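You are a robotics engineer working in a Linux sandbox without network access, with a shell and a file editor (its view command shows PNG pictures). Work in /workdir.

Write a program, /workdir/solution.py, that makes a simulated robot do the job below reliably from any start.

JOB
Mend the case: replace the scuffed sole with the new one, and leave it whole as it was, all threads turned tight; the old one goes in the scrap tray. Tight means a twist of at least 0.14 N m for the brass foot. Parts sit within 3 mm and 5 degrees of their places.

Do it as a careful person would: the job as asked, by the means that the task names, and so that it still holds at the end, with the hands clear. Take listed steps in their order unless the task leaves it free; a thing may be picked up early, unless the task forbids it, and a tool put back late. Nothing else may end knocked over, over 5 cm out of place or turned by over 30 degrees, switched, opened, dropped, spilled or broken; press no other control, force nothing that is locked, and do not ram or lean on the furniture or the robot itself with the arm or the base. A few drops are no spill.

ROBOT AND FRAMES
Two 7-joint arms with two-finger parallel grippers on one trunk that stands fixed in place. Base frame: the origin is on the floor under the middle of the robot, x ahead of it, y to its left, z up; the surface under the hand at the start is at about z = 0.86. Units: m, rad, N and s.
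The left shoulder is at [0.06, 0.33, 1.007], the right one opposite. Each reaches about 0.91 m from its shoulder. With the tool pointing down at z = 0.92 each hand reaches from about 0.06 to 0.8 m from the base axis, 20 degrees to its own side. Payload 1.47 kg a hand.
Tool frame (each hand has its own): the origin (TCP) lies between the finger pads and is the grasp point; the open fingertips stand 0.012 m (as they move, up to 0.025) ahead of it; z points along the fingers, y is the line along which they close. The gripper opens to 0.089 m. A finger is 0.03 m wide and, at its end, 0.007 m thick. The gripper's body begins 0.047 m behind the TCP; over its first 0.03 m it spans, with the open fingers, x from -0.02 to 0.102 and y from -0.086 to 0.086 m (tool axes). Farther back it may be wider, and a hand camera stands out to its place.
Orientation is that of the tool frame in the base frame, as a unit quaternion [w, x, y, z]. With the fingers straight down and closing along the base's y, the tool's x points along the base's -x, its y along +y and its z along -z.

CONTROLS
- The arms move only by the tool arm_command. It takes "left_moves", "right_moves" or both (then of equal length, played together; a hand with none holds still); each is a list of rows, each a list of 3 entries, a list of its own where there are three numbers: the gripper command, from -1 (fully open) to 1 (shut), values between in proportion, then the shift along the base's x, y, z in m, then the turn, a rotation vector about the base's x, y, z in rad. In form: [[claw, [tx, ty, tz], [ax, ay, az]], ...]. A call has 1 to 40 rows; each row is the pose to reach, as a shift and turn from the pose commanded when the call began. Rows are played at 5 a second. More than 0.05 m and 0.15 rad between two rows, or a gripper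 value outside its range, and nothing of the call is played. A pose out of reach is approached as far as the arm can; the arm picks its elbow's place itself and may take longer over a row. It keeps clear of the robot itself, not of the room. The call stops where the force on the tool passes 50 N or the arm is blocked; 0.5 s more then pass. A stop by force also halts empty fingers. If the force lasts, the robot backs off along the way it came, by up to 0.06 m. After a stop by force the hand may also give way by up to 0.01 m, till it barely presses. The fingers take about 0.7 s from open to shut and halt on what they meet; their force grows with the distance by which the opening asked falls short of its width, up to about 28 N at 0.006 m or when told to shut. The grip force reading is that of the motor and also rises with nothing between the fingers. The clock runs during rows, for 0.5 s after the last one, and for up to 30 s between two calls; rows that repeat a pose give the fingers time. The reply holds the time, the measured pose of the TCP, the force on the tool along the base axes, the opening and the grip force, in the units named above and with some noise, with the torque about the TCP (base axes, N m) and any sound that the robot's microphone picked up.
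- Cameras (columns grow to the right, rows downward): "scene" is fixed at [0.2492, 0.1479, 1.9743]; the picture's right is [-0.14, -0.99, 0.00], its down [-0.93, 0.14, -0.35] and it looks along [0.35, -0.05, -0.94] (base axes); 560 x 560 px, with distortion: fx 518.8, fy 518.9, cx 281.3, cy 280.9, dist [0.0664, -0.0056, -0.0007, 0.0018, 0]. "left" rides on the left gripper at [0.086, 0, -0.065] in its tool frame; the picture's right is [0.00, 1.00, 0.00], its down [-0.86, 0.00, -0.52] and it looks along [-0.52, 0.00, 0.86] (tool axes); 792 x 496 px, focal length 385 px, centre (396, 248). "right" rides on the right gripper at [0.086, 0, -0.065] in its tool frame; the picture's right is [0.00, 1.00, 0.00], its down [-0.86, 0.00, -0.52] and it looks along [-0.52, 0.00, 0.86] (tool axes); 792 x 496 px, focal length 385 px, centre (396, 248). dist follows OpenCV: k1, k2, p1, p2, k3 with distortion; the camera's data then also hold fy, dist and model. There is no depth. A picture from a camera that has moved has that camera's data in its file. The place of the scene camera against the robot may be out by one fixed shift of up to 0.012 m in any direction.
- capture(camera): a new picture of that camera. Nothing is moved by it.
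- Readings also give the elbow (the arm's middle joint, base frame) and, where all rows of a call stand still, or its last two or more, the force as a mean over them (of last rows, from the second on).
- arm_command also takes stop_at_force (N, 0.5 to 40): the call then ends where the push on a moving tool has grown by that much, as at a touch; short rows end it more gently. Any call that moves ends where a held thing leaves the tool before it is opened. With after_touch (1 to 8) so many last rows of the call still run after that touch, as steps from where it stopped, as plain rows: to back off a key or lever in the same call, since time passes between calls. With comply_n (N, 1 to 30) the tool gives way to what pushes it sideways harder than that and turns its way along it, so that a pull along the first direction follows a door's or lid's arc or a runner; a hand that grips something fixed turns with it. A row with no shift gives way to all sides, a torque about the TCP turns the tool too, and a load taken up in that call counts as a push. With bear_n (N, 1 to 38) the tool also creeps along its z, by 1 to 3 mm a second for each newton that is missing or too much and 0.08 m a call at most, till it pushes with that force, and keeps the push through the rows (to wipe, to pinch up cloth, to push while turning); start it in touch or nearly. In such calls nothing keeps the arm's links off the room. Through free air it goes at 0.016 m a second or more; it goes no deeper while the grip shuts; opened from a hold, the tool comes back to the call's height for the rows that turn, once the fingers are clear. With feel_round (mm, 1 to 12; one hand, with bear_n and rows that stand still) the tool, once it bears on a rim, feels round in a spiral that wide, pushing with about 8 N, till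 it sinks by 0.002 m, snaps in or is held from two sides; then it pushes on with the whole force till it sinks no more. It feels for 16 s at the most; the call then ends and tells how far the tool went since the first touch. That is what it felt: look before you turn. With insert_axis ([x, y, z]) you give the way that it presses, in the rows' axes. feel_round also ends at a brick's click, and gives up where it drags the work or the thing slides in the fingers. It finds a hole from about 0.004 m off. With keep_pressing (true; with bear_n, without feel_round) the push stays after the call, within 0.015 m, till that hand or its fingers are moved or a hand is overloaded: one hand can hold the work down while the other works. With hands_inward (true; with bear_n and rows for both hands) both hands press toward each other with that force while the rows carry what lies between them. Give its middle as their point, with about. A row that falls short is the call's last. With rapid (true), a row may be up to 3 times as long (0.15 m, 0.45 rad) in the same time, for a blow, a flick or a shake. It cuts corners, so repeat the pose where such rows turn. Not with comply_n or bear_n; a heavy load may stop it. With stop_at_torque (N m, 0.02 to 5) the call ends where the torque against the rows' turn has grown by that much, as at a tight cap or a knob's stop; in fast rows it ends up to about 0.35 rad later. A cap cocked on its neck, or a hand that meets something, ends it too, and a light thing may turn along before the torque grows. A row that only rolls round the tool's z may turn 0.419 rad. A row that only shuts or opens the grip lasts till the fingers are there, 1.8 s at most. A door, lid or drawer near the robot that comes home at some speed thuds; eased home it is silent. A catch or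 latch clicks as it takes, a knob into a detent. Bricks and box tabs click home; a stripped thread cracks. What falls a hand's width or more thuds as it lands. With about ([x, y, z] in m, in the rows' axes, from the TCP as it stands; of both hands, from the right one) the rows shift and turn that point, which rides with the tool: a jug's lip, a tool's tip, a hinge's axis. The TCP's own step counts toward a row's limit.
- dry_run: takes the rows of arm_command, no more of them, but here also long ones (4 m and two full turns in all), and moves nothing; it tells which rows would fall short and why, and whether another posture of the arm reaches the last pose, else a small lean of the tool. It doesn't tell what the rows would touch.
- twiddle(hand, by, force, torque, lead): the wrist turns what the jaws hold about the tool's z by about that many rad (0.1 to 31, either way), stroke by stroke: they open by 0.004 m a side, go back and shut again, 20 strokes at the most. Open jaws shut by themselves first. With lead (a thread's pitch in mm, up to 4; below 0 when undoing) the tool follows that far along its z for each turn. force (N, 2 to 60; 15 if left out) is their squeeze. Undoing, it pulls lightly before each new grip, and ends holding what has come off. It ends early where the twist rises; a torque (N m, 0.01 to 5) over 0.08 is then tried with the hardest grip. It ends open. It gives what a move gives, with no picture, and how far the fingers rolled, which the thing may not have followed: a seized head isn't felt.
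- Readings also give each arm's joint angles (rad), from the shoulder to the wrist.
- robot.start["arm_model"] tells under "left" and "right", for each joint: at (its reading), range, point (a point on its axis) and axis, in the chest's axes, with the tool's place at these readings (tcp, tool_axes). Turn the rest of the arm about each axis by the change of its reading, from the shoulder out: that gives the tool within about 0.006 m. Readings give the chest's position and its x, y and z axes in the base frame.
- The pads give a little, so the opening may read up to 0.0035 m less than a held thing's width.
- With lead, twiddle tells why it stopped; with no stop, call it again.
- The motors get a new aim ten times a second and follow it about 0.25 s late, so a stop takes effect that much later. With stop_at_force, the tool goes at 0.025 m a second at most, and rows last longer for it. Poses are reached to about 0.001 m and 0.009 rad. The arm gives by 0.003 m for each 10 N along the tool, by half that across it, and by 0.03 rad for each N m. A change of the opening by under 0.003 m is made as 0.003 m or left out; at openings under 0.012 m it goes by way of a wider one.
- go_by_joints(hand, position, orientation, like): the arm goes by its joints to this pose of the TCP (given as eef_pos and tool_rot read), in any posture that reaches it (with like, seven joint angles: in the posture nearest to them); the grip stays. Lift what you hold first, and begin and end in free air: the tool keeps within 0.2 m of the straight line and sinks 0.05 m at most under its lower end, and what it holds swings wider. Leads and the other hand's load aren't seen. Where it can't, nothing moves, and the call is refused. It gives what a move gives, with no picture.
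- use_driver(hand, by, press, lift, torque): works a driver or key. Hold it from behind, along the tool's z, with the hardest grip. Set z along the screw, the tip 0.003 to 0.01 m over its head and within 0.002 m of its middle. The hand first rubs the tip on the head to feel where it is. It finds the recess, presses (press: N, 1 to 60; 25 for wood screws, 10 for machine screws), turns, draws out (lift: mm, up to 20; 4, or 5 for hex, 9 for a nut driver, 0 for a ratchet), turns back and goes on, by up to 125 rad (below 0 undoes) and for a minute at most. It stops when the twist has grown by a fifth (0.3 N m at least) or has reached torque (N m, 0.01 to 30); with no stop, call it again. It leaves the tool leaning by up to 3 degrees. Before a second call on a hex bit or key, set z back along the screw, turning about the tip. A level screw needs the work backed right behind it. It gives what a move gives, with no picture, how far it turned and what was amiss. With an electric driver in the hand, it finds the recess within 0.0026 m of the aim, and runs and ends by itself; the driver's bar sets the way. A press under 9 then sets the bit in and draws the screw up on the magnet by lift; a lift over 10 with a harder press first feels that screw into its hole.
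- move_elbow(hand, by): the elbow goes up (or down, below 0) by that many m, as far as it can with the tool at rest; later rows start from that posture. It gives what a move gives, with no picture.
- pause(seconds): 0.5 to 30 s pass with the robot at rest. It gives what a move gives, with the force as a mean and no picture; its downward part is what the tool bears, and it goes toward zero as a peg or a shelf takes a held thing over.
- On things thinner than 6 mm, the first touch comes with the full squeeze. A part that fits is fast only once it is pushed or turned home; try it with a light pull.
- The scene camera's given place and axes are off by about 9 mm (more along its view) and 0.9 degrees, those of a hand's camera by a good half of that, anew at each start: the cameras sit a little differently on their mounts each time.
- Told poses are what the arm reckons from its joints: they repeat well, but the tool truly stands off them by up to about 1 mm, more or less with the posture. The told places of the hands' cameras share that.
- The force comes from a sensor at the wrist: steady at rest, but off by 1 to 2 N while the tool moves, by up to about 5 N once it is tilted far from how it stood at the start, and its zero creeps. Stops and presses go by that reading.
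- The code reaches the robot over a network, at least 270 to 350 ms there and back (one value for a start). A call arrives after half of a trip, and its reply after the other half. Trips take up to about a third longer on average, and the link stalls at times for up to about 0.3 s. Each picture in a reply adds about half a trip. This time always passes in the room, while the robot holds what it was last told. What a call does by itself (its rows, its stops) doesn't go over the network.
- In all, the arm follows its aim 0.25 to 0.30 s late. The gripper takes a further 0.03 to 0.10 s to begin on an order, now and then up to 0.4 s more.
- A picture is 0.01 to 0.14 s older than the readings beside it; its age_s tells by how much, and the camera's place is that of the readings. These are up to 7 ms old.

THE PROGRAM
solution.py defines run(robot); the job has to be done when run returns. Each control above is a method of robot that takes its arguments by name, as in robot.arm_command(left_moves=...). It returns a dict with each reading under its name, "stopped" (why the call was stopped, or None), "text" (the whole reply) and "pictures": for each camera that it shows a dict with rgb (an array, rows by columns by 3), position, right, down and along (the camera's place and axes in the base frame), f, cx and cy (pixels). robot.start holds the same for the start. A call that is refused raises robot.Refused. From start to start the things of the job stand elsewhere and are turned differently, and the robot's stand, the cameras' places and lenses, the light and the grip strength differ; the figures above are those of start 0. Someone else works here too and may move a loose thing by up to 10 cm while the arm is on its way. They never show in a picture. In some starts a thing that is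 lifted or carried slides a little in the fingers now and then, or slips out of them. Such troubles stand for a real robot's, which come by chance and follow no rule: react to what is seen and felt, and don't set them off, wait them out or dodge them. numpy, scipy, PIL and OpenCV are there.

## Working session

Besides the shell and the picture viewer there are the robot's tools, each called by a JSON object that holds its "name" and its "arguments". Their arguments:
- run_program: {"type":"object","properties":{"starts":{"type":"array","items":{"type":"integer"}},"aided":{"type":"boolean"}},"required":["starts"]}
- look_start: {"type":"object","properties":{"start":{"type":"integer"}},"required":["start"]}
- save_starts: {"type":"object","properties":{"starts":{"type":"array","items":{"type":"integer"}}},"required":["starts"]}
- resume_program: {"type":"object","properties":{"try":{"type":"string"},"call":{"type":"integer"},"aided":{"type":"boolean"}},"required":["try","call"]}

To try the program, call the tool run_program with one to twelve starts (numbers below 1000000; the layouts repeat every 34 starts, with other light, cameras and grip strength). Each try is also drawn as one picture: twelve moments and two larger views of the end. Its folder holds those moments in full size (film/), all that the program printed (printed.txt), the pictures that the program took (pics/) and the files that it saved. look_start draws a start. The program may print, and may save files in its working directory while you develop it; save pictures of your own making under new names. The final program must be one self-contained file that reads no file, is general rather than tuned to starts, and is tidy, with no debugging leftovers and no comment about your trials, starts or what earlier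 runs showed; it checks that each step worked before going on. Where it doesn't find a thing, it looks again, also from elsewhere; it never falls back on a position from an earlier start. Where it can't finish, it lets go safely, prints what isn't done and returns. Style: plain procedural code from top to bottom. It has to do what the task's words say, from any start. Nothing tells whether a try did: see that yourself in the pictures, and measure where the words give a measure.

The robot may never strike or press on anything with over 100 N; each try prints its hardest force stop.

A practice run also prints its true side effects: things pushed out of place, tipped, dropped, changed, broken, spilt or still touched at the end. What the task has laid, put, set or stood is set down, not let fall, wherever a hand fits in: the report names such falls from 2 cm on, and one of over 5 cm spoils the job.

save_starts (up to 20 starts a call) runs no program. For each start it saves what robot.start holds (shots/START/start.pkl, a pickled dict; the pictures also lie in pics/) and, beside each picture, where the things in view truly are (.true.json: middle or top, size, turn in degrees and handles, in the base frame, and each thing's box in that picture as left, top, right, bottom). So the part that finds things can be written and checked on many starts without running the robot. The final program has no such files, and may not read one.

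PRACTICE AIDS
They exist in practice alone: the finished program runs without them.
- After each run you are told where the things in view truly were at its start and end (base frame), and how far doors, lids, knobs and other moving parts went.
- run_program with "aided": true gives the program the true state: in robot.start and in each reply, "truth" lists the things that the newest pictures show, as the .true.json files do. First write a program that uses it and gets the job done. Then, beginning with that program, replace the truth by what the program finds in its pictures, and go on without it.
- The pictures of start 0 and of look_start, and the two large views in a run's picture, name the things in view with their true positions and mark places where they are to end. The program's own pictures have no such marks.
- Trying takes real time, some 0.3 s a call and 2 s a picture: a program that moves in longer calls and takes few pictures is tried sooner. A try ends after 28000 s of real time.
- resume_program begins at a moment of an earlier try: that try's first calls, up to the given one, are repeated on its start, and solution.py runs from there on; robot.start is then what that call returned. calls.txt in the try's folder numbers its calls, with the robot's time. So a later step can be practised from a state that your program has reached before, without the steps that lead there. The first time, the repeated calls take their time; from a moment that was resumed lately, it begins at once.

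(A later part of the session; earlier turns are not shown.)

View /workdir/pics/long_a.png

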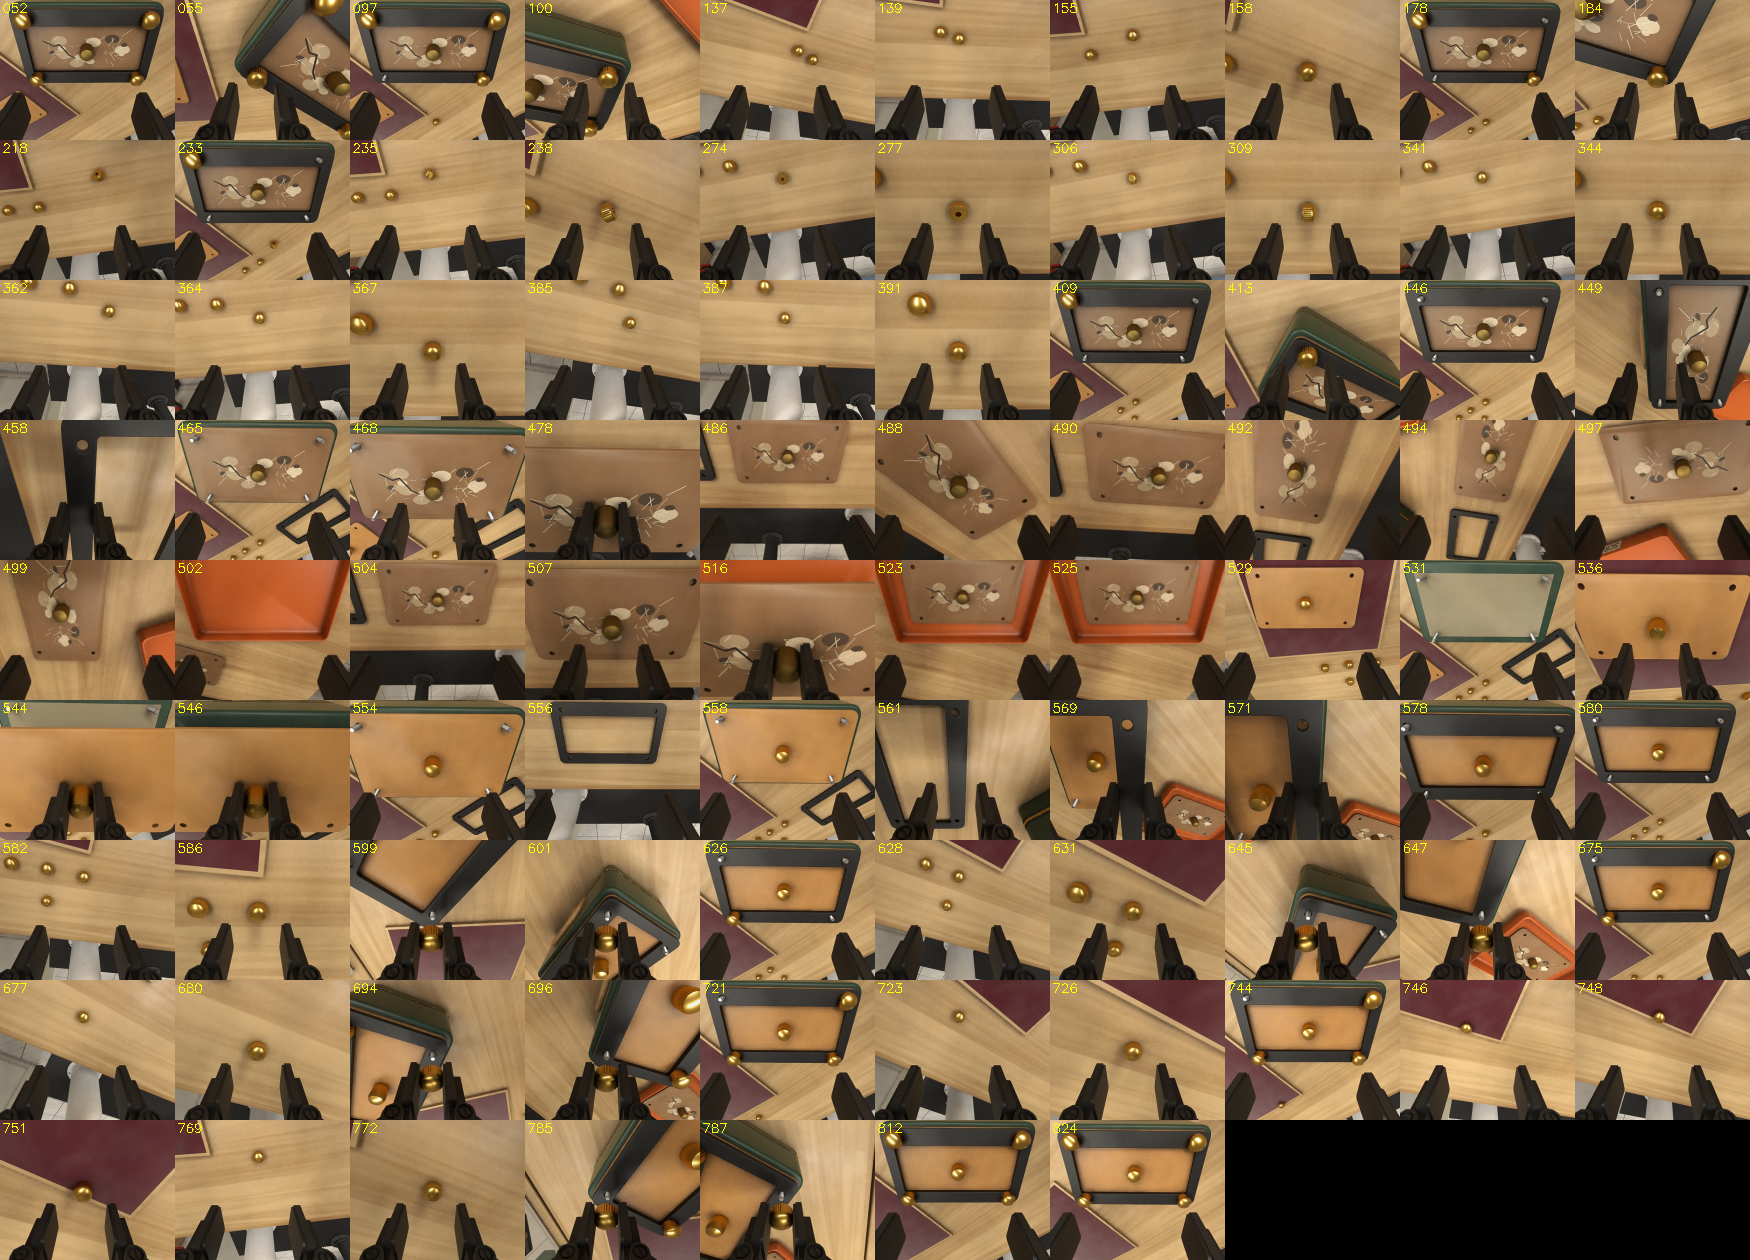

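View /workdir/pics/long_b.png

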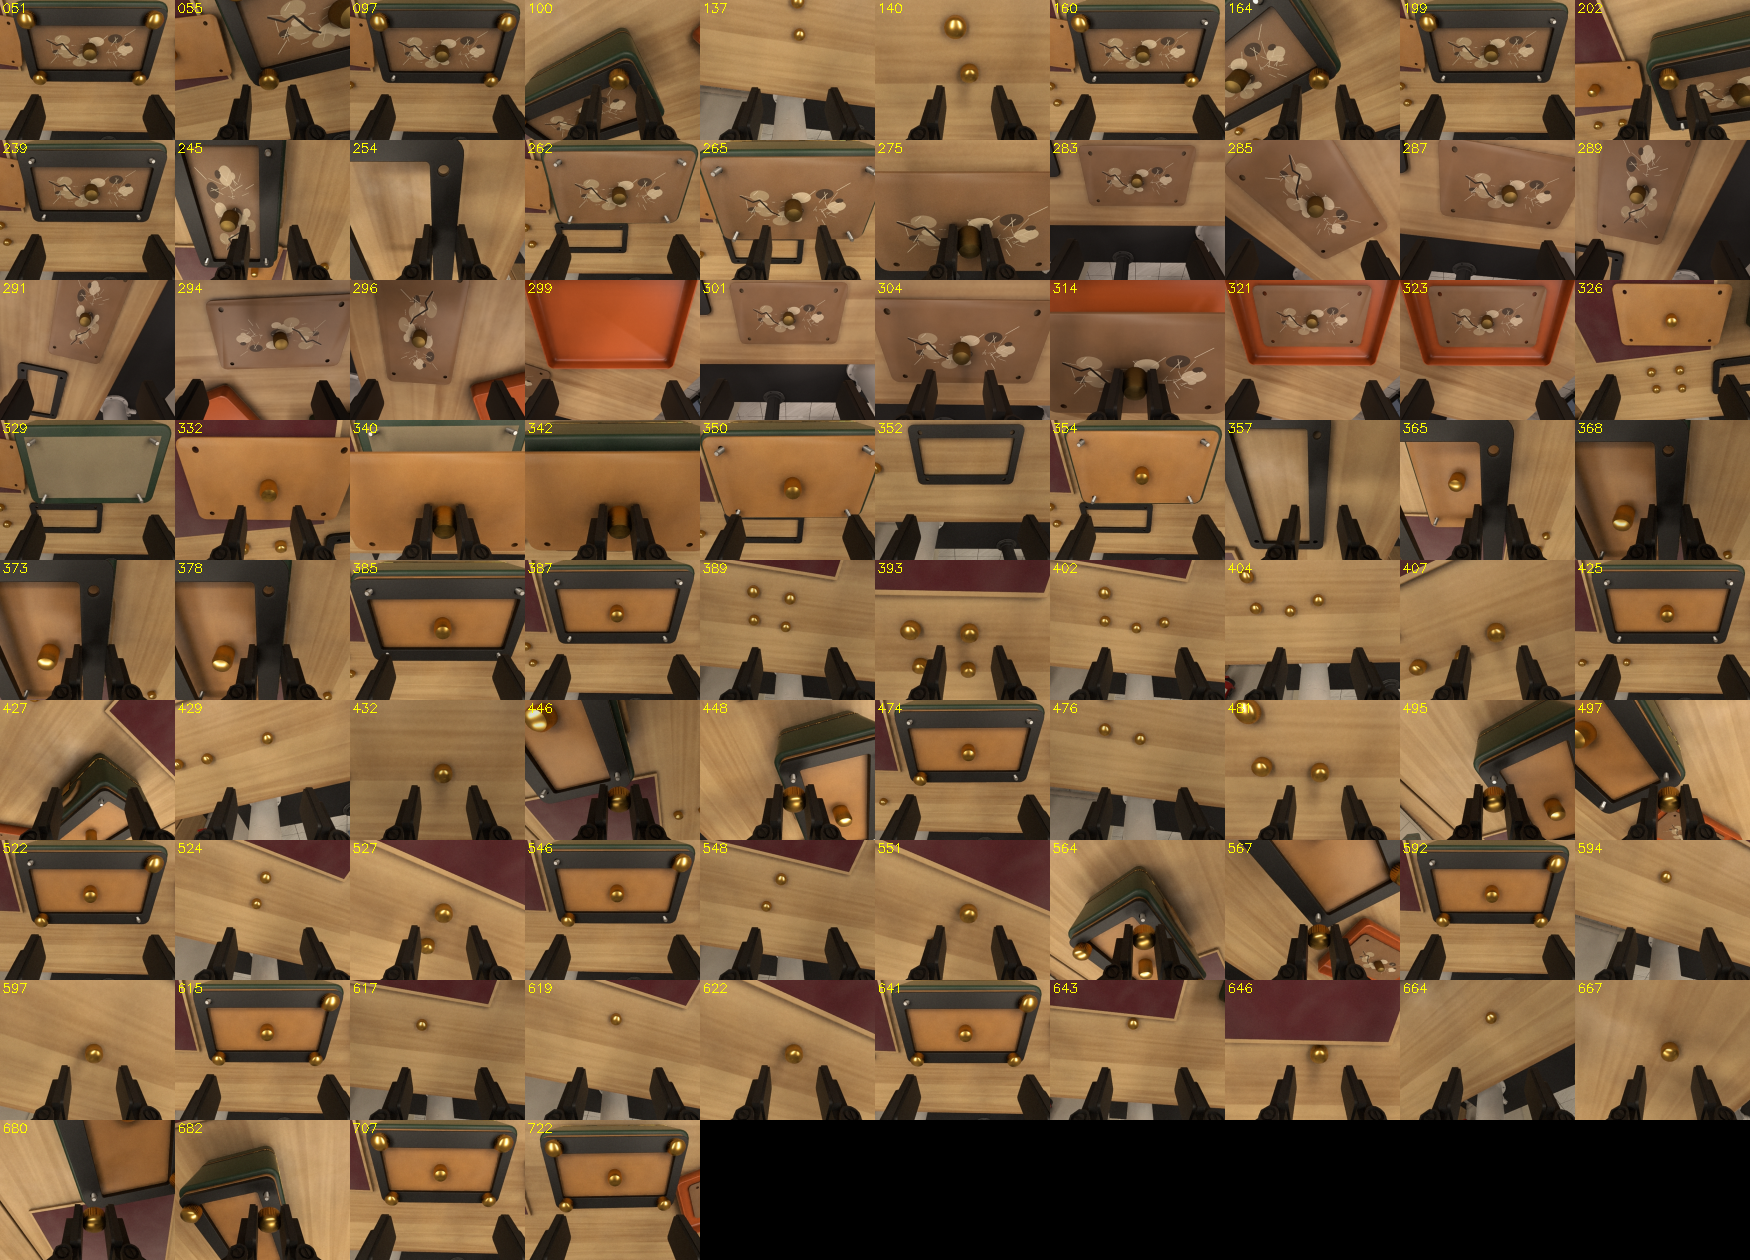

